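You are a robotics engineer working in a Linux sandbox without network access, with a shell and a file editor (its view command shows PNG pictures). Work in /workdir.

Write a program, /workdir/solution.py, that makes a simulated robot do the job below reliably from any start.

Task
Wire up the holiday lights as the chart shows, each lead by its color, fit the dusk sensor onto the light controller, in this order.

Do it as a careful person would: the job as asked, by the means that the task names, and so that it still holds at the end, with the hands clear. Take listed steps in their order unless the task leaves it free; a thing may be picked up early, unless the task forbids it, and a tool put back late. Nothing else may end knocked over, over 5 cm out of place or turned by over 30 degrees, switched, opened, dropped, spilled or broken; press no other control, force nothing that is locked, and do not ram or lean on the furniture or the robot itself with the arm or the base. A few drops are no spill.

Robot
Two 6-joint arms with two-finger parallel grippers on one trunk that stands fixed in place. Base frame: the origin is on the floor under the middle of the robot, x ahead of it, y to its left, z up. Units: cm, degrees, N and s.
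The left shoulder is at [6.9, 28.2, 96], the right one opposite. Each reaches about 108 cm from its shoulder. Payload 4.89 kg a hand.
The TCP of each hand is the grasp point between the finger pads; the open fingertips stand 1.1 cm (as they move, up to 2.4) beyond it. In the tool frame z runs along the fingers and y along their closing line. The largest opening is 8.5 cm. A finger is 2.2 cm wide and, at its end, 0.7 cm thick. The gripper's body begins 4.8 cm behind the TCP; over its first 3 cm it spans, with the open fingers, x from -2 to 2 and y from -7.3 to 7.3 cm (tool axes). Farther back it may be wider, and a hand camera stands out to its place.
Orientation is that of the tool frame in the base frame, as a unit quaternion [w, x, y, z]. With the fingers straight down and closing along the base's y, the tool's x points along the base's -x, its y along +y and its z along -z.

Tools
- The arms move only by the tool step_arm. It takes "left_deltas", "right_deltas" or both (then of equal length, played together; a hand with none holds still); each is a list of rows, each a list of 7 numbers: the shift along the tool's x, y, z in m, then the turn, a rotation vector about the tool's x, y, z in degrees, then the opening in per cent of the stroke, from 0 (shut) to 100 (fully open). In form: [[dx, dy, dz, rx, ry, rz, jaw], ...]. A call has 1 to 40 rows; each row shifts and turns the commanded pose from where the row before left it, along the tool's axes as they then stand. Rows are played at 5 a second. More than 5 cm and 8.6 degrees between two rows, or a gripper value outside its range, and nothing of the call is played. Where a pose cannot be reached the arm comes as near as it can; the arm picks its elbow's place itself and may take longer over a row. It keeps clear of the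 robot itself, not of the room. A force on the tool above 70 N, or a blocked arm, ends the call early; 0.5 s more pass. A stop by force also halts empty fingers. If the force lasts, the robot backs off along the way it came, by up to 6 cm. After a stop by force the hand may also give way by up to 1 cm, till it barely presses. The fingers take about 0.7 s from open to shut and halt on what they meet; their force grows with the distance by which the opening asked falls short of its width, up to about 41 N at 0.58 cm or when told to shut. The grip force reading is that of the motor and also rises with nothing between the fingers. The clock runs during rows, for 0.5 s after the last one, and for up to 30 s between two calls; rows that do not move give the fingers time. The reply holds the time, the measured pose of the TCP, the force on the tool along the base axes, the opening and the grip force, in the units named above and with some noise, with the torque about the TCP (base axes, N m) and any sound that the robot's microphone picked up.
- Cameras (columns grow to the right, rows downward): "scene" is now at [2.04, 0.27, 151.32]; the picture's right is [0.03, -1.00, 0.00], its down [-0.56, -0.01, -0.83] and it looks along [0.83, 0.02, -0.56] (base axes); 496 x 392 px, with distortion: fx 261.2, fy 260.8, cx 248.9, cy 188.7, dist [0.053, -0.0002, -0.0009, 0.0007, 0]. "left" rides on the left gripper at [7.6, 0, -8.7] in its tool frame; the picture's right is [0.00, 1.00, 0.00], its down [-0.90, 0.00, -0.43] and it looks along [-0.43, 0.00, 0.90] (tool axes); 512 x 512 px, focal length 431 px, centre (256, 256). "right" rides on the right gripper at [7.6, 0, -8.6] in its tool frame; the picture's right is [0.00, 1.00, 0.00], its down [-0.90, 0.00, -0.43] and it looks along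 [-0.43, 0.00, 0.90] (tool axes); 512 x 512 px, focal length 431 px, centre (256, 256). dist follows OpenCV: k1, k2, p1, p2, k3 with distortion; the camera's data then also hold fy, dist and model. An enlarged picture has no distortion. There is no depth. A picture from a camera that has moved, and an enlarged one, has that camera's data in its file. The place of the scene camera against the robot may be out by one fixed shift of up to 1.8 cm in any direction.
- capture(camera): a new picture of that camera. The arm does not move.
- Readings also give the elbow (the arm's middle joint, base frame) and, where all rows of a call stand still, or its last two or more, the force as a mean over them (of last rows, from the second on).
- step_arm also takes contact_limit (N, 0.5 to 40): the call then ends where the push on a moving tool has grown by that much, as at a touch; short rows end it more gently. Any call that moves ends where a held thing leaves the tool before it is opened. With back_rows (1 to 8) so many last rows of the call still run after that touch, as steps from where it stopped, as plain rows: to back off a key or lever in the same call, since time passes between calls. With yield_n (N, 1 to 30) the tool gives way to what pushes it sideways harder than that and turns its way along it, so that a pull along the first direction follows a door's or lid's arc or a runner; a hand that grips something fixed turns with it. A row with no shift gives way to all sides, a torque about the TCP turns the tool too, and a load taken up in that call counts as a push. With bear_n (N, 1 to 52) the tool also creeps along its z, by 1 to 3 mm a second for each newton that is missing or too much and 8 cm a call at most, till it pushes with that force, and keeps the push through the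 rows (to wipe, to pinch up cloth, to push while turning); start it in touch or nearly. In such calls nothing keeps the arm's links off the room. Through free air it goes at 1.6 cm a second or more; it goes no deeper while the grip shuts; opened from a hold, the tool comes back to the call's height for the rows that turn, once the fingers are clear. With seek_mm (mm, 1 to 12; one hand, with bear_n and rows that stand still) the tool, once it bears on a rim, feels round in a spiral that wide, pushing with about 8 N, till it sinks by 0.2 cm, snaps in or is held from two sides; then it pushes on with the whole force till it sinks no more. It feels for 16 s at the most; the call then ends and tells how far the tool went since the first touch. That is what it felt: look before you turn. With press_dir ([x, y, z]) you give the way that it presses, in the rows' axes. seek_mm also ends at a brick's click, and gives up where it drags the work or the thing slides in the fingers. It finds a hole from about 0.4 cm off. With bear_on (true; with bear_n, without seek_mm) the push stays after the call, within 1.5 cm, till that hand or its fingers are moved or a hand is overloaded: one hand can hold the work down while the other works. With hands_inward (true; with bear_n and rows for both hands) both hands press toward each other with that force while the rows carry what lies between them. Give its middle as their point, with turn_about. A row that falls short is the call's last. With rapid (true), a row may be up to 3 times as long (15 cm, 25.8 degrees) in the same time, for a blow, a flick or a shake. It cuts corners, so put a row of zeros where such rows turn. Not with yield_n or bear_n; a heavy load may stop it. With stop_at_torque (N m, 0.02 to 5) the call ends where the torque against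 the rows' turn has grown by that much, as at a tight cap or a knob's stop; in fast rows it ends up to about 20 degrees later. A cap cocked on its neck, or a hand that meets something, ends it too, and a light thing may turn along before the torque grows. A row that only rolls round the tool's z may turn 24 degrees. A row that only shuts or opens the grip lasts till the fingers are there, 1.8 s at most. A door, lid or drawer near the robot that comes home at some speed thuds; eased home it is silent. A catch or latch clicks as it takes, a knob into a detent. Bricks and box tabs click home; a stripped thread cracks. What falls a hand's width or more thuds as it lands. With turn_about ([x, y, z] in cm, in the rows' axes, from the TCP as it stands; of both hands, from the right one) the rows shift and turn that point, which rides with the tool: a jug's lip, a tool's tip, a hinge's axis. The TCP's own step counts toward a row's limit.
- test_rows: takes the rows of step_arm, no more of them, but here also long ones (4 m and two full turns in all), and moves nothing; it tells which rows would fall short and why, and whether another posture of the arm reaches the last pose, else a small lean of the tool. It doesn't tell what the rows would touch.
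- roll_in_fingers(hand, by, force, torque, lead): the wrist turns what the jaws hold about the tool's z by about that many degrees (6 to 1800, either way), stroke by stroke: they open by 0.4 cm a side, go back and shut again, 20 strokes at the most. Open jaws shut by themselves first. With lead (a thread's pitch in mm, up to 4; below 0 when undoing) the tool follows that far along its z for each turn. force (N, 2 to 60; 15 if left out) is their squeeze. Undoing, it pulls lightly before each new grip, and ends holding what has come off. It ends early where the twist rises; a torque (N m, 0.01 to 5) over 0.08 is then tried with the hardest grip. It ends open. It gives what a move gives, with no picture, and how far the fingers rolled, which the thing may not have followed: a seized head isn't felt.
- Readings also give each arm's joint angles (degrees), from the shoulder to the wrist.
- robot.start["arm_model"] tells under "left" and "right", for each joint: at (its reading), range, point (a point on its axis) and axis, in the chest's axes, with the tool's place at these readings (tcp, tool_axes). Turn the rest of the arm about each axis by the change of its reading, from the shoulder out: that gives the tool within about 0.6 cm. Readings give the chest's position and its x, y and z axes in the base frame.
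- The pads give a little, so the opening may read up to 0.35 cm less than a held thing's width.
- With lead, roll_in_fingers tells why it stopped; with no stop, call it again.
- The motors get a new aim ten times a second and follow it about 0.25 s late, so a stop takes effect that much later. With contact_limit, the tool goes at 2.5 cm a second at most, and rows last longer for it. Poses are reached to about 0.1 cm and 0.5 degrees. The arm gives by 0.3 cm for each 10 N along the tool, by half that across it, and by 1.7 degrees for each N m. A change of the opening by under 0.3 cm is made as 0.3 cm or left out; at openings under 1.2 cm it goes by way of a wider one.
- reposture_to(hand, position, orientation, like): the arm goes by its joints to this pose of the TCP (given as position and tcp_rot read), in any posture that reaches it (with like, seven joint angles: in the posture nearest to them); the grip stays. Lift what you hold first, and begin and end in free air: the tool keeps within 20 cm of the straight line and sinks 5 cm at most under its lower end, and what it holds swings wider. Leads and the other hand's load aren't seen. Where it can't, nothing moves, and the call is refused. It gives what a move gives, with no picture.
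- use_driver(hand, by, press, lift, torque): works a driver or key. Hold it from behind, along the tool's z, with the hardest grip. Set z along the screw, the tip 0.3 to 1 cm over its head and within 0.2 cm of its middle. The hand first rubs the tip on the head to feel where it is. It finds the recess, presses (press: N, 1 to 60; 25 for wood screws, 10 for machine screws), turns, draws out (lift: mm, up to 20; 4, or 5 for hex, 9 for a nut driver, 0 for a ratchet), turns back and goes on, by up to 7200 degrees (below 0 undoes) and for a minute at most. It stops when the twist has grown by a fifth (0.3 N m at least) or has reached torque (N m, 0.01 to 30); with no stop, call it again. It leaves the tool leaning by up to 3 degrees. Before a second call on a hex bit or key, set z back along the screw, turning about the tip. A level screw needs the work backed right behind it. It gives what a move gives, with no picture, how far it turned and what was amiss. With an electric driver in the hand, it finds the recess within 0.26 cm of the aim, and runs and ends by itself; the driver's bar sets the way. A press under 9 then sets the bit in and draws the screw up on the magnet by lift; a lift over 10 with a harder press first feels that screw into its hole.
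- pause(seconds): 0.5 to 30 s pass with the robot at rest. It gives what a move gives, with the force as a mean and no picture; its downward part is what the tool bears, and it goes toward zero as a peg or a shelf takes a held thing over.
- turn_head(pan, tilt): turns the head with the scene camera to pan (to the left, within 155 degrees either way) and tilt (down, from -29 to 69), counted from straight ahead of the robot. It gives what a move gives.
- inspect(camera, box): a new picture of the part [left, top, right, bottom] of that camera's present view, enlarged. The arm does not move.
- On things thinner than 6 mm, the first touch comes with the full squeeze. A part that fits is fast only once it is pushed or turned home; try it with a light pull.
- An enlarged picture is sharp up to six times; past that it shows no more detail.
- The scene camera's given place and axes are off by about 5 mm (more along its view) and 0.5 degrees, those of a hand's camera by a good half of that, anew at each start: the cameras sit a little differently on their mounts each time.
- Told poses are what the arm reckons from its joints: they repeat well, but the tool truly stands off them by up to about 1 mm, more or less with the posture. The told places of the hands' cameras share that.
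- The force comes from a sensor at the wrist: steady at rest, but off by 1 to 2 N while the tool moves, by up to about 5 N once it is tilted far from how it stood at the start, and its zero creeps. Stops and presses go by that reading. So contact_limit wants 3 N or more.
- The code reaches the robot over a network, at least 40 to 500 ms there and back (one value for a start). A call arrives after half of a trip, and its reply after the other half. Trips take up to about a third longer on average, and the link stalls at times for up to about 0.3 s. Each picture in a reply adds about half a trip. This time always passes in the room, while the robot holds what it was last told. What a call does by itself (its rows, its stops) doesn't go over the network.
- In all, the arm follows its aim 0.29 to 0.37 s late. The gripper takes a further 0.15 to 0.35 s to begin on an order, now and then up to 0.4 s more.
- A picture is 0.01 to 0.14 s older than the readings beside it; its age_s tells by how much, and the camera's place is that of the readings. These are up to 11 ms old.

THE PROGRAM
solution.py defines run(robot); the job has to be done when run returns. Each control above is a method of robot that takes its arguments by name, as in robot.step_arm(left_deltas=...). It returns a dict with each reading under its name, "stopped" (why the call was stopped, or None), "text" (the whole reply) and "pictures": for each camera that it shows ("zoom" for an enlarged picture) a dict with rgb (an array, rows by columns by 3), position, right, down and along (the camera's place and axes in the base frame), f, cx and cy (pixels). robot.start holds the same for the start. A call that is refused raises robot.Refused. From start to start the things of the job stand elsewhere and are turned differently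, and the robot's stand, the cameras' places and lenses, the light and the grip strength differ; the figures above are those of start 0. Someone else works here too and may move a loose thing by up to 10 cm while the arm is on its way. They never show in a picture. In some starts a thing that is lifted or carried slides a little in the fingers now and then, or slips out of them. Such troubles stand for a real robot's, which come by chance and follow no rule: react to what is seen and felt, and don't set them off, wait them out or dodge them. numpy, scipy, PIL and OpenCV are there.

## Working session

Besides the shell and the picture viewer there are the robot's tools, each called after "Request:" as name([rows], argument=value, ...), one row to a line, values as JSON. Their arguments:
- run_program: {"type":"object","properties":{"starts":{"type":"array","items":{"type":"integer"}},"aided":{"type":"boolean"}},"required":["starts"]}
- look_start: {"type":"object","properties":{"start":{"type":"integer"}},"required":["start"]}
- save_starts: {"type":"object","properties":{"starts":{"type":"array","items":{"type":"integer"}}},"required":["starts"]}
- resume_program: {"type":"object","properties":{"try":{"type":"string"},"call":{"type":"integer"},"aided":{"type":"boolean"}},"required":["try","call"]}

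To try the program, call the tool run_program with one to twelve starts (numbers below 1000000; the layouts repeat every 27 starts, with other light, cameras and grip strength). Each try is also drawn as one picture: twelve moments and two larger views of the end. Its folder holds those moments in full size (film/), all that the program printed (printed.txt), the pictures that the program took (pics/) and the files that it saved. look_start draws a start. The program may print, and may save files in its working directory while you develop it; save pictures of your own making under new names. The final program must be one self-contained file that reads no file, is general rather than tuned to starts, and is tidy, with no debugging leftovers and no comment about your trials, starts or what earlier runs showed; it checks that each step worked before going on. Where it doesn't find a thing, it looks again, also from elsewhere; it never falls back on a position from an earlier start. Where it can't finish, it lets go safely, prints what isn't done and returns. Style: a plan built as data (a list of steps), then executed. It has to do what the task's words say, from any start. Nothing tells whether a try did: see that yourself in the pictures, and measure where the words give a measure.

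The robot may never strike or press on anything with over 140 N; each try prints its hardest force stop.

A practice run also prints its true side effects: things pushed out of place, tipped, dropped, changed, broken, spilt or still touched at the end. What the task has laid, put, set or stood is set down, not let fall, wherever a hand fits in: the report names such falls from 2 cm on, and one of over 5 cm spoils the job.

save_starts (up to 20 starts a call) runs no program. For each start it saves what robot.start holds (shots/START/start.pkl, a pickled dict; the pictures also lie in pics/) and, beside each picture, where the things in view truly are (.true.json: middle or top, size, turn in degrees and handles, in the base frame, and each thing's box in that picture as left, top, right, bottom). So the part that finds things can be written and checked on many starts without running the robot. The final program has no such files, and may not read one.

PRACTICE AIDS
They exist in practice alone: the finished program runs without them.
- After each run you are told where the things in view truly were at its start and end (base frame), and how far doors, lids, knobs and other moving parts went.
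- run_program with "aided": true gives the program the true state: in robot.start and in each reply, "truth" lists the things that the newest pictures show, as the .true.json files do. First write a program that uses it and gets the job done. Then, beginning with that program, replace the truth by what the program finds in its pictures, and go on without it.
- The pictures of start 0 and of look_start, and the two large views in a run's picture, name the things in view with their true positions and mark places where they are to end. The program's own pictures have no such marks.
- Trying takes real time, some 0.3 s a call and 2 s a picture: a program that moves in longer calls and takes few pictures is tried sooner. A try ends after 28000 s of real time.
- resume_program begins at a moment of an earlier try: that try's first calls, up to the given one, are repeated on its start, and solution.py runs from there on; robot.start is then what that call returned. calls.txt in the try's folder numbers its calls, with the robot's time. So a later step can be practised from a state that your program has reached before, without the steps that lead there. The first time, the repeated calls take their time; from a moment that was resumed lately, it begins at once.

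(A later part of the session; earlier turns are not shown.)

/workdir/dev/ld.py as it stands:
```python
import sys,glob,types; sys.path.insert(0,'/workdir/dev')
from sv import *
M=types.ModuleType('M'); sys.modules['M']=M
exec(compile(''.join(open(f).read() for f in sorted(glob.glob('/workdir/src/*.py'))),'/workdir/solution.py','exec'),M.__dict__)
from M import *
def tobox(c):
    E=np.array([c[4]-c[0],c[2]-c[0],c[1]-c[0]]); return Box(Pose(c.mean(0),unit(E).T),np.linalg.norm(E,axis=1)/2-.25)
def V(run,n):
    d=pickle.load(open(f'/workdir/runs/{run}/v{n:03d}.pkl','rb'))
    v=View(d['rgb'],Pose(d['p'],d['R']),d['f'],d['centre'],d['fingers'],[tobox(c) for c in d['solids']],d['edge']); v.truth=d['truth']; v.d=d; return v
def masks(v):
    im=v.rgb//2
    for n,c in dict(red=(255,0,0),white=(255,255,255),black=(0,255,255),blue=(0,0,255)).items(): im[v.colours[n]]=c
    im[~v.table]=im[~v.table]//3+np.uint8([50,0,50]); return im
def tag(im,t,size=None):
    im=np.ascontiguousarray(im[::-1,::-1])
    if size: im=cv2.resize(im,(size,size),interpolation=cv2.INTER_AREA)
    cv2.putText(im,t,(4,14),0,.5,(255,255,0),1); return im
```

```bash
cd /workdir; cat dev/hook.py; cat dev/show.py
```

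```text
# ---- dev hooks
import pickle as _pk, time as _tm
np.set_printoptions(precision=2, suppress=True, linewidth=200)
_LOG = open('log.txt', 'w'); _J = []; _N = [0]
def _log(*a):
    _print(f"[{_J[0].link.readings['time_s']:.0f}]" if _J else '', *a, file=_LOG, flush=True)
def _ps(p): return f"{p.p} hd{bearing(-p.R[:,0]):.0f} tilt{np.degrees(np.arccos(np.clip(-p.R[2,2],-1,1))):.0f}"
def _ts(t): return f"{t} {t.pose.p} hd{bearing(t.pose.R[:,0]):.0f} up{t.pose.R[2,2]:.0f} mis{t.misfit:.2f}"
def _wrap(cls, name, before=None, after=None):
    f = getattr(cls, name)
    def g(self, *a, **k):
        if before: before(self, *a, **k)
        r = f(self, *a, **k)
        if after: after(self, r, *a, **k)
        return r
    setattr(cls, name, g)
_wrap(Job, '__init__', after=lambda s, r, *a: _J.append(s))
def _after_call(s, r, tool, **k):
    if tool == 'step_arm':
        arm = next(a for a in _J[0].arms if a.name + '_deltas' in k)
        _log('    .', arm.name[0], len(k[arm.name + '_deltas']), _ps(arm.pose), 'F', arm.force.round(1), 'w', arm.width, r.get('heard') or '', ('STOP ' + r['stopped'][:170]) if r['stopped'] else '')
    elif r.get('heard'): _log('    . heard', r['heard'])
_wrap(Link, 'call', after=_after_call)
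def _truth(arm):
    return [dict(t, c=arm.bench.local(np.array(t['centre']))) for t in (arm.link.readings.get('truth') or []) if 'centre' in t]
def _after_look(s, v, arm):
    _N[0] += 1; _log('  look', _N[0], arm.name)
    _pk.dump(dict(rgb=v.rgb, p=v.pose.p, R=v.pose.R, f=v.f, centre=v.centre, fingers=v.fingers, solids=[b.corners(.25) for b in v.solids], edge=v.edge, truth=_truth(arm), tool=(arm.pose.p, arm.pose.R), width=arm.width, load=arm.load and (arm.load.colour, arm.load.pose.p, arm.load.pose.R)), open(f'v{_N[0]:03d}.pkl', 'wb'))
_wrap(Workcell, 'look', after=_after_look)
def _after_find(s, r, kind, colour, views):
    for t in r if kind is not Cable else []:
        T = [q for q in _truth(s.arms[0]) if ('plug' in q['name'] or 'sensor' in q['name']) and np.linalg.norm(q['c'] - t.pose.p) < 2]
        _log('   found', _ts(t), *[f"| true {q['c']} hd{(q['yaw']+270)%360-180:.0f} tilt{q['tilt']}" for q in T[:1]])
_wrap(Workcell, 'find', after=_after_find)
_wrap(Workcell, 'take', before=lambda s, t, *a, **k: _log(' take', _ts(t)), after=lambda s, r, *a, **k: _log(' took', r[0].name, 'hold', r[0].load.pose.p, 'goal', r[1].p, round(bearing(r[1].R[:, 0]))))
def _before_push(s, arm, seat, *a):
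    _log(' push', seat.p)
    if 'truth' in s.link.readings:
        s.look(arm); e = arm.pose.place(arm.load.pose.p)
        _log('   INHAND', *[f"{q['name']} err {q['c']-e} tilt{q['tilt']} yaw{q['yaw']}" for q in _truth(arm) if np.linalg.norm(q['c'] - e) < 2.5])
def _after_carry(s, r, arm, tool):
    if tool.p[2] > 8 or abs(tool.place(arm.load.pose.p)[2] - 3.8) < 0.05: _before_push(s, arm, tool @ arm.load.pose)
_wrap(Workcell, 'carry', after=_after_carry)
_wrap(Workcell, 'push_home', after=lambda s, r, arm: _log(' push_home', r, s.link.heard, (arm.force - arm.tare).round(1)))
_wrap(Workcell, 'press_down', after=lambda s, r, *a: _log(' press_down', r))
_wrap(Workcell, 'let_go', before=lambda s, a: _log(' let_go'))
_wrap(Setback, '__init__', before=lambda s, *a: _log('SETBACK', *a))
_ip = is_empty
def is_empty(v, s):
    r = _ip(v, s)
    if r: _log('NOT PLUGGED', s)
    return r
_ex = execute
def execute(job, plan):
    def wrapped(step):
        def f(*a):
            _log('STEP', step.title, f'cpu{_tm.process_time():.0f}'); return step.action(*a)
        return replace(step, action=f)
    return _ex(job, [wrapped(s) for s in plan])

_print = print
def print(*a):
    if str(a[0]).startswith(('Done', 'Not done')): _print(str(a[0])[:80])
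    else: _log('PRINT', *a)
_run = run
def run(robot):
    try: _run(robot)
    except Exception as e:
        import traceback; _log('CRASH', traceback.format_exc()); _print('CRASH', repr(e)[:100])
_wrap(Job, 'tug', before=lambda s, c, v, *a: _log(' tug', c, *a))
_wrap(Job, 'unwind', before=lambda s, *a: _log('SETBACK unwind'))
import sys; sys.path.insert(0,'/workdir/dev')
from ld import *
import os
if os.path.exists('/workdir/pics/a.png'): os.remove('/workdir/pics/a.png')
cols,size=int(sys.argv[1]),int(sys.argv[2]); ims=[]
for a in sys.argv[3:]:
    r,ns=a.split(':'); r=r.replace('_','_start')
    for n in ns.split(','):
        v=V(r,int(n.rstrip('mg'))); im=masks(v) if 'm' in n else v.rgb.copy()
        if 'g' in n:
            for y in range(-80,81,5):
                for u in (-25,-10,5): cv2.circle(im,tuple(v.project([u,y,0]).astype(int)),3 if y%25==0 else 1,(0,255,0),-1)
        ims.append(tag(im,a.split(':')[0]+':'+n,size))
grid(ims,cols,'a')
```

```bash
cd /workdir; awk -F'[][]' '$2>=610 && $2<=652 || $2>=725 && $2<=758 || $2>=855 && $2<=885' runs/026_start1031/log.txt | cut -c1-250; python dev/show.py 3 420 026_1031:47,50,70
```

```text
[610]     . r 10 [-17.36 -41.04  29.1 ] hd0 tilt8 F [1.1 0.6 0.2] w 8.53  
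[610]   look 48 right
[610]  take blue sensor [ 12.09 -12.12   1.4 ] hd-1 up1 mis0.06
[613]     . r 4 [-17.36 -41.03  29.1 ] hd0 tilt8 F [1.1 0.4 0.1] w 4.64  
[617]     . r 15 [  9.93 -10.26   9.95] hd-40 tilt21 F [-0.1 -0.3  0. ] w 4.64  
[617]   look 49 right
[617]    found blue sensor [ 12.05 -12.14   1.4 ] hd10 up1 mis0.46
[622]     . r 2 [  9.82 -10.27   9.86] hd-40 tilt21 F [ 0.  -0.1 -0.3] w 4.64  
[622]   look 50 right
[622]    found blue sensor [ 12.03 -12.13   1.4 ] hd16 up1 mis0.46
[628]     . r 3 [ 10.94 -11.37   5.36] hd-34 tilt21 F [-0.1 -0.   0.6] w 4.64  
[632]     . r 13 [ 11.67 -11.92   3.4 ] hd-34 tilt21 F [ 0.1  0.  -0.3] w 4.64  
[634]     . r 4 [ 11.67 -11.91   3.41] hd-34 tilt21 F [-0.2 -0.4 -0.9] w 3.35  
[637]     . r 3 [ 10.51 -11.11   7.3 ] hd-34 tilt21 F [ 0.2 -1.1  0.3] w 3.35  STOP stopped in row 3 (right hand): the force on the tool changed by as much as was asked; the commanded pose now lies on the row's line, as far along as the tool got
[639] SETBACK the blue sensor is held back
[639] PRINT fit the dusk sensor: the blue sensor is held back
[639]  let_go
[641]     . r 2 [ 11.69 -11.87   7.79] hd-34 tilt21 F [-0.4  0.2 -0.3] w 3.35  
[643]     . r 2 [ 11.71 -11.93   4.63] hd-34 tilt21 F [ 1.1 -0.6 -0.6] w 3.35  
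[646]     . r 8 [ 11.64 -11.88   3.48] hd-34 tilt21 F [ 0.1 -1.1  1.8] w 3.35  
[648]     . r 4 [ 11.63 -11.87   3.41] hd-34 tilt21 F [ 0.  -0.8  0. ] w 4.64  
[651]     . r 8 [  9.56 -10.45   9.96] hd-34 tilt21 F [-0.3 -0.5 -0.6] w 4.64  
[651] STEP fit the dusk sensor cpu23
[725]     . r 2 [  9.7  -10.38   9.85] hd-40 tilt21 F [ 0.3 -0.6  0.2] w 4.64  
[725]   look 60 right
[725]    found blue sensor [ 11.93 -12.28   1.4 ] hd-13 up1 mis0.45
[729]     . r 2 [  9.7  -10.38   9.84] hd-40 tilt21 F [ 0.4 -0.5  0.1] w 4.64  
[729]   look 61 right
[729]    found blue sensor [ 11.93 -12.27   1.4 ] hd-12 up1 mis0.45
[734]     . r 3 [ 10.89 -11.41   5.35] hd-40 tilt21 F [-0.6 -0.  -0.2] w 4.64  
[737]     . r 13 [ 11.55 -11.91   3.36] hd-39 tilt21 F [ 0.1 -0.5  0.5] w 4.64  
[740]     . r 4 [ 11.55 -11.9    3.37] hd-39 tilt21 F [ 0.5 -0.3  0.6] w 3.4  
[742]     . r 3 [ 10.35 -11.09   7.7 ] hd-39 tilt21 F [ 3.5 -4.6 -1.9] w 3.4  
[742]  took right hold [ 0.21 -0.    2.03] goal [  6.6 -40.    1.4] 0
[744]     . r 35 [ 10.27 -11.03   8.03] hd-39 tilt21 F [-0.8 -2.9  3.7] w 3.4  STOP stopped in row 1 (right hand): the force on the tool changed by as much as was asked; the commanded pose now lies on the row's line, as far along as the tool got
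[746] SETBACK the right arm was stopped on its way
[746] PRINT fit the dusk sensor: the right arm was stopped on its way
[746]  let_go
[748]     . r 2 [ 11.41 -11.75   7.59] hd-39 tilt21 F [-0.3 -0.8 -1. ] w 3.4  
[750]     . r 2 [ 11.49 -11.96   4.55] hd-39 tilt21 F [ 0.  -0.6  0.3] w 3.4  
[752]     . r 7 [ 11.57 -11.97   3.44] hd-39 tilt21 F [-0.8 -0.1  0.4] w 3.4  
[755]     . r 4 [ 11.57 -11.97   3.46] hd-39 tilt21 F [-0.4 -0.3  0.5] w 4.64  
[757]     . r 8 [  9.64 -10.38   9.95] hd-39 tilt21 F [ 0.2 -0.5  0. ] w 4.64  
[757] STEP fit the dusk sensor cpu35
[858]     . r 4 [-17.6  -40.91  29.15] hd-0 tilt8 F [0.2 0.2 0. ] w 4.59  
[862]     . r 15 [  9.17 -10.92  10.42] hd-29 tilt20 F [ 0.1 -0.6 -0.3] w 4.59  
[862]   look 70 right
[862]    found blue sensor [ 11.78 -12.47   1.4 ] hd-1 up1 mis0.27
[866]     . r 3 [ 10.76 -11.92   5.99] hd-28 tilt20 F [-0.7 -0.2  0.4] w 4.59  
[870]     . r 12 [ 11.41 -12.27   3.94] hd-28 tilt20 F [-0.9 -0.7  0.1] w 4.59  
[872]     . r 4 [ 11.39 -12.3    3.94] hd-29 tilt20 F [ 0.  -0.5  0.4] w 3.32  
[875]     . r 3 [  9.95 -11.53   8.35] hd-29 tilt20 F [-0.2 -0.5 -0.2] w 3.32  
[875]  took right hold [0.45 0.   2.53] goal [  6.6 -40.    1.4] 0
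```

View /workdir/pics/a.png

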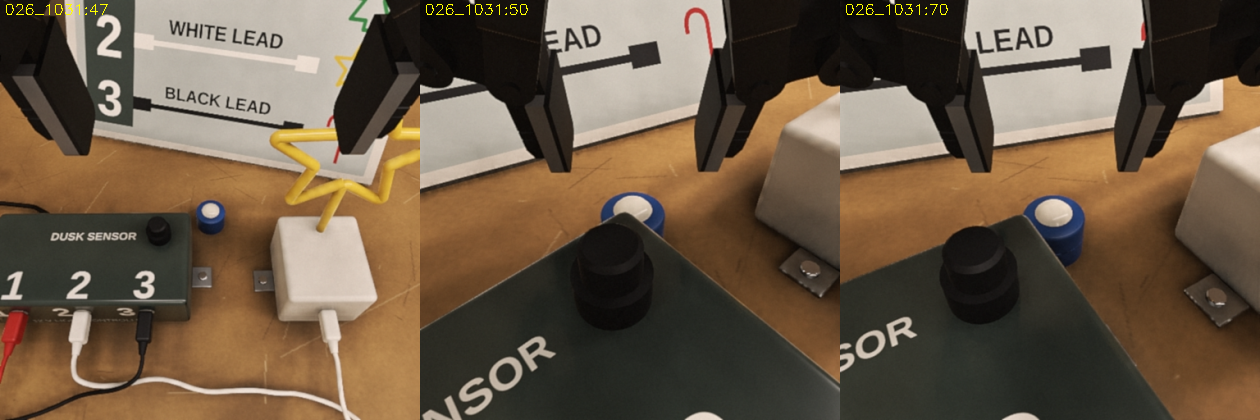

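```bash
cd /workdir; awk -F'[][]' '$2>=985 && $2<=1140' runs/026_start1021/log.txt | cut -c1-150; python dev/show.py 4 380 026_1021:63,64,77,79,80,84,92,95
```

```text
[987]     . l 2 [-14.92  -5.61   3.98] hd-36 tilt15 F [0.3 0.2 0. ] w 0.2  
[989]     . l 8 [-15.02  -5.62   2.74] hd-37 tilt15 F [-0.1 -0.1  0.2] w 0.2  
[992]     . l 4 [-14.92  -5.6    2.76] hd-37 tilt15 F [0.2 0.3 0.1] w 1.99  
[994]     . l 8 [-16.43  -4.56   9.45] hd-37 tilt15 F [ 0.2  0.2 -0.6] w 1.99  
[994] STEP plug the black lead into output 3 cpu30
[997]     . l 7 [-21.52  -5.95  29.22] hd-0 tilt8 F [ 0.2  0.2 -0.4] w 1.99  
[1000]     . l 4 [-21.52  -5.95  29.2 ] hd-0 tilt8 F [ 0.3  0.3 -0.5] w 8.51  
[1000]   look 74 left
[1000]    found black plug [-9.91 -2.94  0.7 ] hd-1 up1 mis0.11
[1004]     . l 9 [-21.6  -34.    29.24] hd0 tilt8 F [0.5 0.3 0.1] w 8.51  
[1004]   look 75 left
[1009]     . l 16 [-21.44  21.88  29.19] hd-0 tilt8 F [0.7 0.2 0. ] w 8.51  
[1009]   look 76 left
[1009]    found black plug [-9.79 20.86  0.7 ] hd55 up1 mis0.04
[1009]  take black plug [-9.91 -2.94  0.7 ] hd-1 up1 mis0.11
[1013]     . l 4 [-21.44  21.86  29.19] hd-0 tilt8 F [ 0.5  0.1 -0.3] w 2.88  
[1016]     . l 10 [-12.52  -2.85   9.42] hd-1 tilt15 F [ 0.4  0.6 -0.2] w 2.88  
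[1016]   look 77 left
[1016]    found black plug [-9.65 -3.03  0.7 ] hd4 up1 mis0.18
[1021]     . l 3 [-11.04  -3.17   4.89] hd4 tilt15 F [0.3 0.5 0.4] w 2.88  
[1024]     . l 13 [-10.43  -3.08   2.66] hd4 tilt15 F [0.7 0.1 0.1] w 2.88  
[1027]     . l 4 [-10.44  -3.08   2.66] hd4 tilt15 F [0.5 0.4 0.2] w 1.4  
[1030]     . l 3 [-11.59  -3.19   7.05] hd4 tilt15 F [ 1.2  0.7 -0.7] w 1.4  
[1030]  took left hold [-0.25 -0.    2.1 ] goal [-1.4 -6.   3.8] 0
[1034]     . l 5 [-5.22 -5.97  5.72] hd-0 tilt15 F [0.3 0.8 0. ] w 1.4  
[1034]  push [-4.4 -6.   3.8]
[1036]     . l 6 [-3.98 -6.08  5.8 ] hd-0 tilt15 F [ 0.4  0.9 -0.5] w 1.4  
[1042]     . l 26 [-2.45 -5.97  5.85] hd-0 tilt14 F [ 0.3  0.3 -0.7] w 1.4  STOP stopped in row 22 (left hand): the force on the tool changed by as mu
[1045]     . l 2 [-2.45 -5.99  5.87] hd-0 tilt14 F [-11.9   2.6   1.9] w 1.4  
[1047]     . l 2 [-2.43 -5.99  5.88] hd-0 tilt14 F [-18.6   2.5   2.3] w 1.4  
[1048]     . l 2 [-2.37 -6.    5.92] hd-0 tilt13 F [-26.7   4.3   1.9] w 1.4  
[1050]     . l 2 [-2.35 -6.    5.94] hd-0 tilt13 F [-35.8   3.8   2.8] w 1.4  
[1051]     . l 2 [-2.3  -6.01  5.96] hd-0 tilt12 F [-43.4   3.8   4. ] w 1.4  
[1053]     . l 2 [-2.   -6.    6.14] hd-0 tilt12 F [-40.2   3.1   6.3] w 1.4  
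[1054]     . l 2 [-1.58 -5.96  6.42] hd-0 tilt13 F [-37.2   3.3   9.4] w 1.4  
[1054]  push_home False  [-37.6   2.4   9.9]
[1058]     . l 14 [-3.97 -5.96  6.4 ] hd-0 tilt15 F [ 1.1  0.6 -0.3] w 1.4  
[1058] SETBACK the black plug did not go home
[1058] PRINT plug the black lead into output 3: the black plug did not go home
[1058]  let_go
[1062]     . l 5 [-10.44  -3.11   7.04] hd4 tilt15 F [ 1.1  0.3 -0.4] w 1.4  
[1065]     . l 2 [-10.43  -3.08   3.89] hd4 tilt15 F [0.4 0.5 0.3] w 1.4  
[1068]     . l 8 [-10.42  -3.12   2.83] hd4 tilt15 F [0.8 0.4 0.6] w 1.4  STOP stopped in row 8 (left hand): the force on the tool changed by as much 
[1072]     . l 4 [-10.41  -3.12   2.83] hd4 tilt15 F [0.6 0.6 0. ] w 2.88  
[1075]     . l 8 [-12.25  -3.2    9.6 ] hd4 tilt15 F [ 0.7  0.6 -0.1] w 2.88  
[1075] STEP plug the black lead into output 3 cpu32
[1078]     . l 8 [-21.51   9.    29.11] hd-0 tilt8 F [0.5 0.1 0.1] w 2.88  
[1080]     . l 4 [-21.5    8.97  29.12] hd-0 tilt8 F [ 0.3 -0.2 -0.2] w 8.51  
[1080]   look 78 left
[1080]    found black plug [-10.59  18.17   0.7 ] hd72 up1 mis0.03
[1080]    found black plug [-10.27  -3.6    0.7 ] hd37 up1 mis0.09
[1080]  take black plug [-10.27  -3.6    0.7 ] hd37 up1 mis0.09
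[1085]     . l 4 [-21.5    8.97  29.12] hd-0 tilt8 F [ 0.6 -0.1 -0.1] w 2.91  
[1087]     . l 8 [-12.38  -5.17   9.45] hd37 tilt15 F [0.4 0.8 0.4] w 2.91  
[1087]   look 79 left
[1087]    found black plug [-10.31  -3.16   0.7 ] hd10 up1 mis0.17
[1091]     . l 5 [-12.85  -3.58   9.43] hd11 tilt15 F [1.2 0.2 0.2] w 2.91  
[1091]   look 80 left
[1091]    found black plug [-10.12  -3.5    0.7 ] hd28 up1 mis0.18
[1095]     . l 4 [-11.34  -4.21   4.87] hd28 tilt15 F [1.1 0.7 0.4] w 2.91  
[1099]     . l 13 [-10.9   -3.93   2.68] hd28 tilt15 F [1.  1.  0.9] w 2.91  
[1101]     . l 4 [-10.9   -3.93   2.68] hd28 tilt15 F [1.1 0.7 0.7] w 1.4  
[1104]     . l 3 [-11.92  -4.41   7.03] hd28 tilt15 F [ 1.3  0.5 -0.4] w 1.4  
[1104]  took left hold [-0.36  0.    2.14] goal [-1.4 -6.   3.8] 0
[1108]     . l 5 [-5.33 -6.05  5.8 ] hd-0 tilt15 F [ 0.2  0.5 -0.3] w 1.4  
[1108]  push [-4.4 -6.   3.8]
[1111]     . l 6 [-4.05 -6.06  5.86] hd-0 tilt15 F [ 0.5  0.6 -0.6] w 1.4  
[1116]     . l 26 [-2.49 -6.    5.79] hd-0 tilt14 F [-0.2  0.5 -0.8] w 1.4  STOP stopped in row 23 (left hand): the force on the tool changed by as mu
[1120]     . l 2 [-2.49 -6.    5.81] hd-0 tilt14 F [-12.1   2.1   2. ] w 1.4  
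[1121]     . l 2 [-2.47 -5.99  5.83] hd-0 tilt14 F [-18.1   2.3   2.2] w 1.4  
[1123]     . l 2 [-2.44 -6.02  5.84] hd-0 tilt13 F [-27.9   4.    3.8] w 1.4  
[1124]     . l 2 [-2.41 -6.02  5.87] hd-0 tilt13 F [-35.6   3.6   3.9] w 1.4  
[1126]     . l 2 [-2.32 -6.03  5.96] hd-0 tilt12 F [-42.5   4.9   5. ] w 1.4  
[1127]     . l 2 [-2.09 -6.    6.07] hd-0 tilt12 F [-41.6   3.4   5.2] w 1.4  
[1129]     . l 2 [-1.81 -6.    6.19] hd-0 tilt12 F [-39.9   2.9   7.3] w 1.4  
[1130]     . l 2 [-1.58 -6.    6.27] hd-0 tilt12 F [-43.    3.7   6.8] w 1.4  
[1130]  push_home False  [-43.5   3.1   7.4]
[1134]     . l 14 [-4.04 -6.08  6.11] hd-0 tilt15 F [ 1.2  0.3 -0.1] w 1.4  
[1134] SETBACK the black plug did not go home
[1134] PRINT plug the black lead into output 3: the black plug did not go home
[1134]  let_go
[1139]     . l 5 [-10.92  -3.95   7.04] hd28 tilt15 F [1.3 0.7 0.4] w 1.4  
```

View /workdir/pics/a.png

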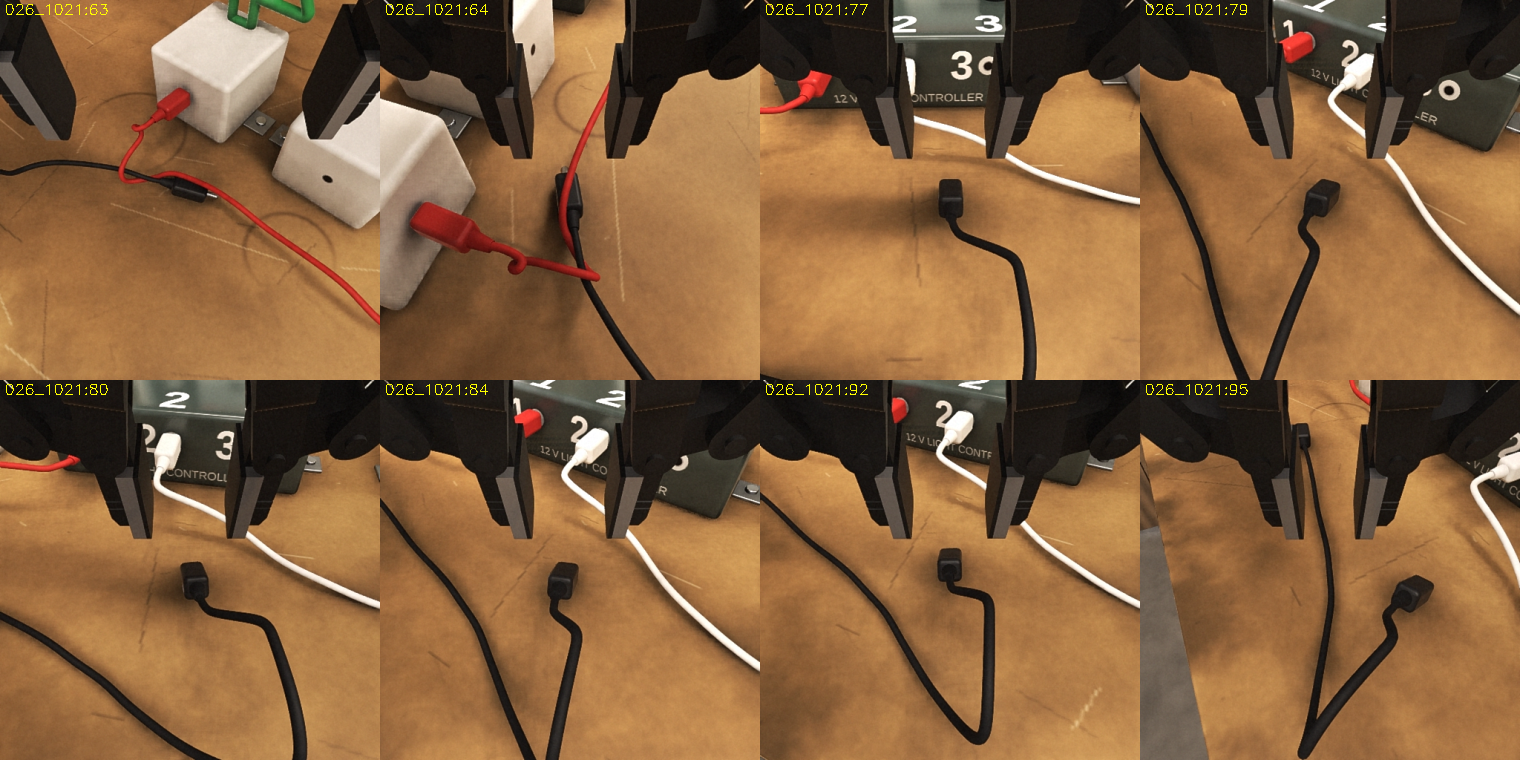

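```bash
cd /workdir; grep -v '    \. ' runs/026_start1048/log.txt | awk -F'[][]' '$2>=300 && $2<=1200' | grep -v 'look' | cut -c1-120; grep STOP runs/026_start1048/log.txt | cut -c1-130; python dev/show.py 4 380 026_1048:34,41,44,47,49,66,80,95 026_1021:35,41,45,50
```

```text
[306]  took left hold [-0.29  0.    2.25] goal [-12.9  46.    0.7] 75
[330] STEP plug the red lead into output 1 cpu9
[336]    found red plug [-12.67  44.52   0.7 ] hd73 up1 mis0.04
[336]    found red plug [-5.47  9.73  0.7 ] hd-23 up1 mis0.07
[336]  take red plug [-5.47  9.73  0.7 ] hd-23 up1 mis0.07
[344]    found red plug [-5.42  9.7   0.7 ] hd-22 up1 mis0.06
[354] SETBACK the fingers did not get hold of the red plug
[354] PRINT plug the red lead into output 1: the fingers did not get hold of the red plug
[354]  let_go
[356] STEP plug the red lead into output 1 cpu10
[362]    found red plug [-12.67  44.43   0.7 ] hd73 up1 mis0.04
[362]    found red plug [-5.37  9.87  0.7 ] hd-22 up1 mis0.08
[362]  take red plug [-5.37  9.87  0.7 ] hd-22 up1 mis0.08
[368]    found red plug [-5.39  9.9   0.7 ] hd-21 up1 mis0.07
[378] SETBACK the fingers did not get hold of the red plug
[378] PRINT plug the red lead into output 1: the fingers did not get hold of the red plug
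[378]  let_go
[386]    found red plug [-12.61  44.06   0.7 ] hd71 up1 mis0.04
[386]    found red plug [-5.11  9.82  0.7 ] hd-21 up1 mis0.08
[386] SETBACK unwind
[391]  take red plug [-12.61  44.06   0.7 ] hd71 up1 mis0.04
[399]    found red plug [-12.6   44.06   0.7 ] hd72 up1 mis0.05
[412]  took left hold [-0.23 -0.    2.11] goal [ -5.4 -14.    0.7] -75
[456]    found red plug [ -5.44 -12.2    0.7 ] hd-55 up1 mis0.04
[456]    found red plug [-6.33 11.36  0.7 ] hd92 up1 mis0.05
[460]  take red plug [-6.33 11.36  0.7 ] hd92 up1 mis0.05
[467]    found red plug [-6.39 11.33  0.7 ] hd95 up1 mis0.05
[480]  took left hold [-0.34  0.    2.09] goal [-12.9  32.    0.7] 75
[503] STEP plug the red lead into output 1 cpu15
[509]    found red plug [-12.57  31.94   0.7 ] hd99 up1 mis0.03
[509]    found red plug [-8.94 -6.93  0.7 ] hd-65 up1 mis0.05
[509]  take red plug [-8.94 -6.93  0.7 ] hd-65 up1 mis0.05
[516]    found red plug [-9.06 -7.12  0.7 ] hd-62 up1 mis0.05
[529]  took left hold [-0.27 -0.    2.33] goal [-1.4  6.   3.8] 0
[540]  push [-4.4  6.   3.8]
[571]  push_home True snap [ 2.2 -2.6 -5.1]
[578] STEP plug the red lead into tree cpu16
[584]    found red plug [-12.86  31.67   0.7 ] hd106 up1 mis0.03
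[584]  take red plug [-12.86  31.67   0.7 ] hd106 up1 mis0.03
[591]    found red plug [-12.9   31.67   0.7 ] hd102 up1 mis0.07
[605]  took left hold [-0.31  0.    2.09] goal [-1.4  33.51  3.8 ] 0
[612]  push [-4.4  33.51  3.8 ]
[632]  push_home True snap [ 2.6 -0.6 -1.5]
[638] STEP draw the black lead free cpu18
[644]    found black plug [-2.68  5.76  0.7 ] hd-30 up1 mis0.10
[644]    found black plug [-11.65 -17.6    0.7 ] hd-55 up1 mis0.12
[651]  take black plug [-2.68  5.76  0.7 ] hd-30 up1 mis0.10
[658]    found black plug [-2.82  5.8   0.7 ] hd-32 up1 mis0.26
[681] SETBACK the fingers did not get hold of the black plug
[681] PRINT draw the black lead free: the fingers did not get hold of the black plug
[681]  let_go
[683] STEP draw the black lead free cpu19
[689]    found black plug [-11.59 -17.65   0.7 ] hd-55 up1 mis0.14
[692]    found black plug [-11.7  -17.55   0.7 ] hd-54 up1 mis0.09
[696]    found black plug [-11.72 -17.54   0.7 ] hd-53 up1 mis0.13
[701]    found black plug [-2.03  6.05  0.7 ] hd-22 up1 mis0.25
[714]    found black plug [  9.15 -75.46   0.7 ] hd-7 up1 mis0.28
[723]    found black plug [  6.72 -91.52   0.7 ] hd-170 up1 mis0.16
[743]    found black plug [-11.69 -17.54   0.7 ] hd-53 up1 mis0.10
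[764]    found black plug [-18.22  75.16   0.7 ] hd-6 up1 mis0.26
[769]    found black plug [-15.19  75.69   0.7 ] hd4 up1 mis0.23
[776]  take black plug [-11.7  -17.55   0.7 ] hd-54 up1 mis0.09
[785]    found black plug [-11.67 -17.64   0.7 ] hd-55 up1 mis0.17
[798]  took left hold [-0.23 -0.    2.29] goal [-12.9  66.    0.7] 75
[808] SETBACK the left arm was stopped on its way
[808] PRINT draw the black lead free: the left arm was stopped on its way
[808]  let_go
[826] STEP draw the black lead free cpu32
[832]    found black plug [-11.58 -17.61   0.7 ] hd-54 up1 mis0.04
[832]    found black plug [-1.99  6.26  0.7 ] hd154 up1 mis0.29
[871]    found black plug [-11.59 -17.59   0.7 ] hd-55 up1 mis0.03
[878]    found black plug [-1.98  6.25  0.7 ] hd-27 up1 mis0.17
[894]  take black plug [-11.58 -17.61   0.7 ] hd-54 up1 mis0.04
[901]    found black plug [-11.64 -17.67   0.7 ] hd-56 up1 mis0.05
[914]  took right hold [-0.36 -0.    2.09] goal [-12.9 -66.    0.7] -75
[920] SETBACK the right arm was stopped on its way
[920] PRINT draw the black lead free: the right arm was stopped on its way
[920]  let_go
[935] STEP plug the black lead into output 3 cpu36
[940]    found black plug [-11.52 -17.62   0.7 ] hd-52 up1 mis0.06
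[962]    found black plug [-11.54 -17.56   0.7 ] hd-49 up1 mis0.17
[970]    found black plug [-11.7  -17.33   0.7 ] hd-47 up1 mis0.12
[977]    found black plug [-2.24  6.46  0.7 ] hd-14 up1 mis0.12
[977]  take black plug [-11.52 -17.62   0.7 ] hd-52 up1 mis0.06
[984]    found black plug [-11.47 -17.72   0.7 ] hd-53 up1 mis0.12
[997]  took left hold [-0.16 -0.    2.38] goal [-1.4 -6.   3.8] 0
[1006]  push [-4.4 -6.   3.8]
[1018]  push_home True snap [ 3.  -1.4 -4.3]
[1026] STEP plug the black lead into cane cpu40
[1039]    found black plug [-2.23  6.74  0.7 ] hd-23 up1 mis0.14
[1052]    found black plug [  9.44 -75.42   0.7 ] hd-6 up1 mis0.26
[1061]    found black plug [  6.88 -91.45   0.7 ] hd-170 up1 mis0.17
[1073]    found black plug [-2.21  6.74  0.7 ] hd-23 up1 mis0.26
[1108]    found black plug [-19.27  75.36   0.7 ] hd180 up1 mis0.23
[1116] SETBACK no black plug lies within reach
[1116] PRINT plug the black lead into cane: no black plug lies within reach
[1116]  let_go
[1116] STEP plug the black lead into cane cpu47
[1130]    found black plug [-2.25  6.76  0.7 ] hd-24 up1 mis0.13
[1130] SETBACK no black plug lies within reach
[1130] PRINT plug the black lead into cane: no black plug lies within reach
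[1130]  let_go
[1132]    found black plug [-2.23  6.72  0.7 ] hd-23 up1 mis0.27
[1152]    found black plug [ -3.95 -75.43   0.7 ] hd-169 up1 mis0.28
[1159]    found black plug [ -6.43 -91.45   0.7 ] hd-170 up1 mis0.16
[1159]    found black plug [-10.2  -76.82   0.7 ] hd-180 up1 mis0.23
[1174]    found black plug [-2.25  6.7   0.7 ] hd-24 up1 mis0.12
[1174]  tug black [-2.25  6.7   0.7 ] 9.0
[1178]  take black cable [-6.86  8.91  0.2 ] hd-35 up1 mis0.01
[1196]  took left hold [-0.01  0.    2.51] goal [-15.9   8.    0.2] -35
[180]     . l 26 [-2.06 -0.03  5.9 ] hd-0 tilt14 F [-0.4  0.4 -0.2] w 1.41 snap STOP stopped in row 25 (left hand): the force on t
[248]     . l 25 [ -2.46 -22.97   5.78] hd-0 tilt14 F [-1.2 -0.8  1. ] w 1.41  STOP stopped in row 21 (left hand): the force on th
[350]     . l 13 [-6.44 10.11  3.96] hd-22 tilt15 F [-0.1 -0.1  1.5] w 2.92  STOP stopped in row 8 (left hand): the force on the t
[375]     . l 12 [-7.34 10.62  3.69] hd-20 tilt32 F [-0.2 -0.4  1. ] w 2.88  STOP stopped in row 8 (left hand): the force on the t
[548]     . l 25 [-2.35  5.97  5.83] hd0 tilt14 F [ 0.1 -0.2 -1.6] w 1.41  STOP stopped in row 23 (left hand): the force on the to
[620]     . l 26 [-2.37 33.48  5.81] hd0 tilt15 F [0.5 0.1 0.9] w 1.41  STOP stopped in row 22 (left hand): the force on the tool 
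[665]     . l 13 [-5.4   7.5   3.04] hd-32 tilt40 F [ 0.1 -1.   2.7] w 2.88  STOP stopped in row 12 (left hand): the force on the 
[806]     . l 40 [-12.68   0.59   7.13] hd-28 tilt16 F [ 3.7 -4.8  0.8] w 1.41  STOP stopped in row 9 (left hand): the force on th
[919]     . r 26 [-12.78 -24.46   6.95] hd-60 tilt15 F [ 0.6  3.5 -0.6] w 1.41  STOP stopped in row 5 (right hand): the force on t
[1014]     . l 26 [-2.16 -6.02  5.88] hd-0 tilt14 F [-0.3 -1.  -0.6] w 1.41 snap STOP stopped in row 24 (left hand): the force on 
[1254]     . l 26 [-2.15 20.44  5.75] hd-0 tilt15 F [ 0.3 -0.2  0.5] w 1.41 snap STOP stopped in row 24 (left hand): the force on 
[1341]     . r 3 [ 6.73 -7.01 10.23] hd2 tilt15 F [ 0.2 -2.5  2.5] w 3.36  STOP stopped in row 3 (right hand): it sank and bears a
```

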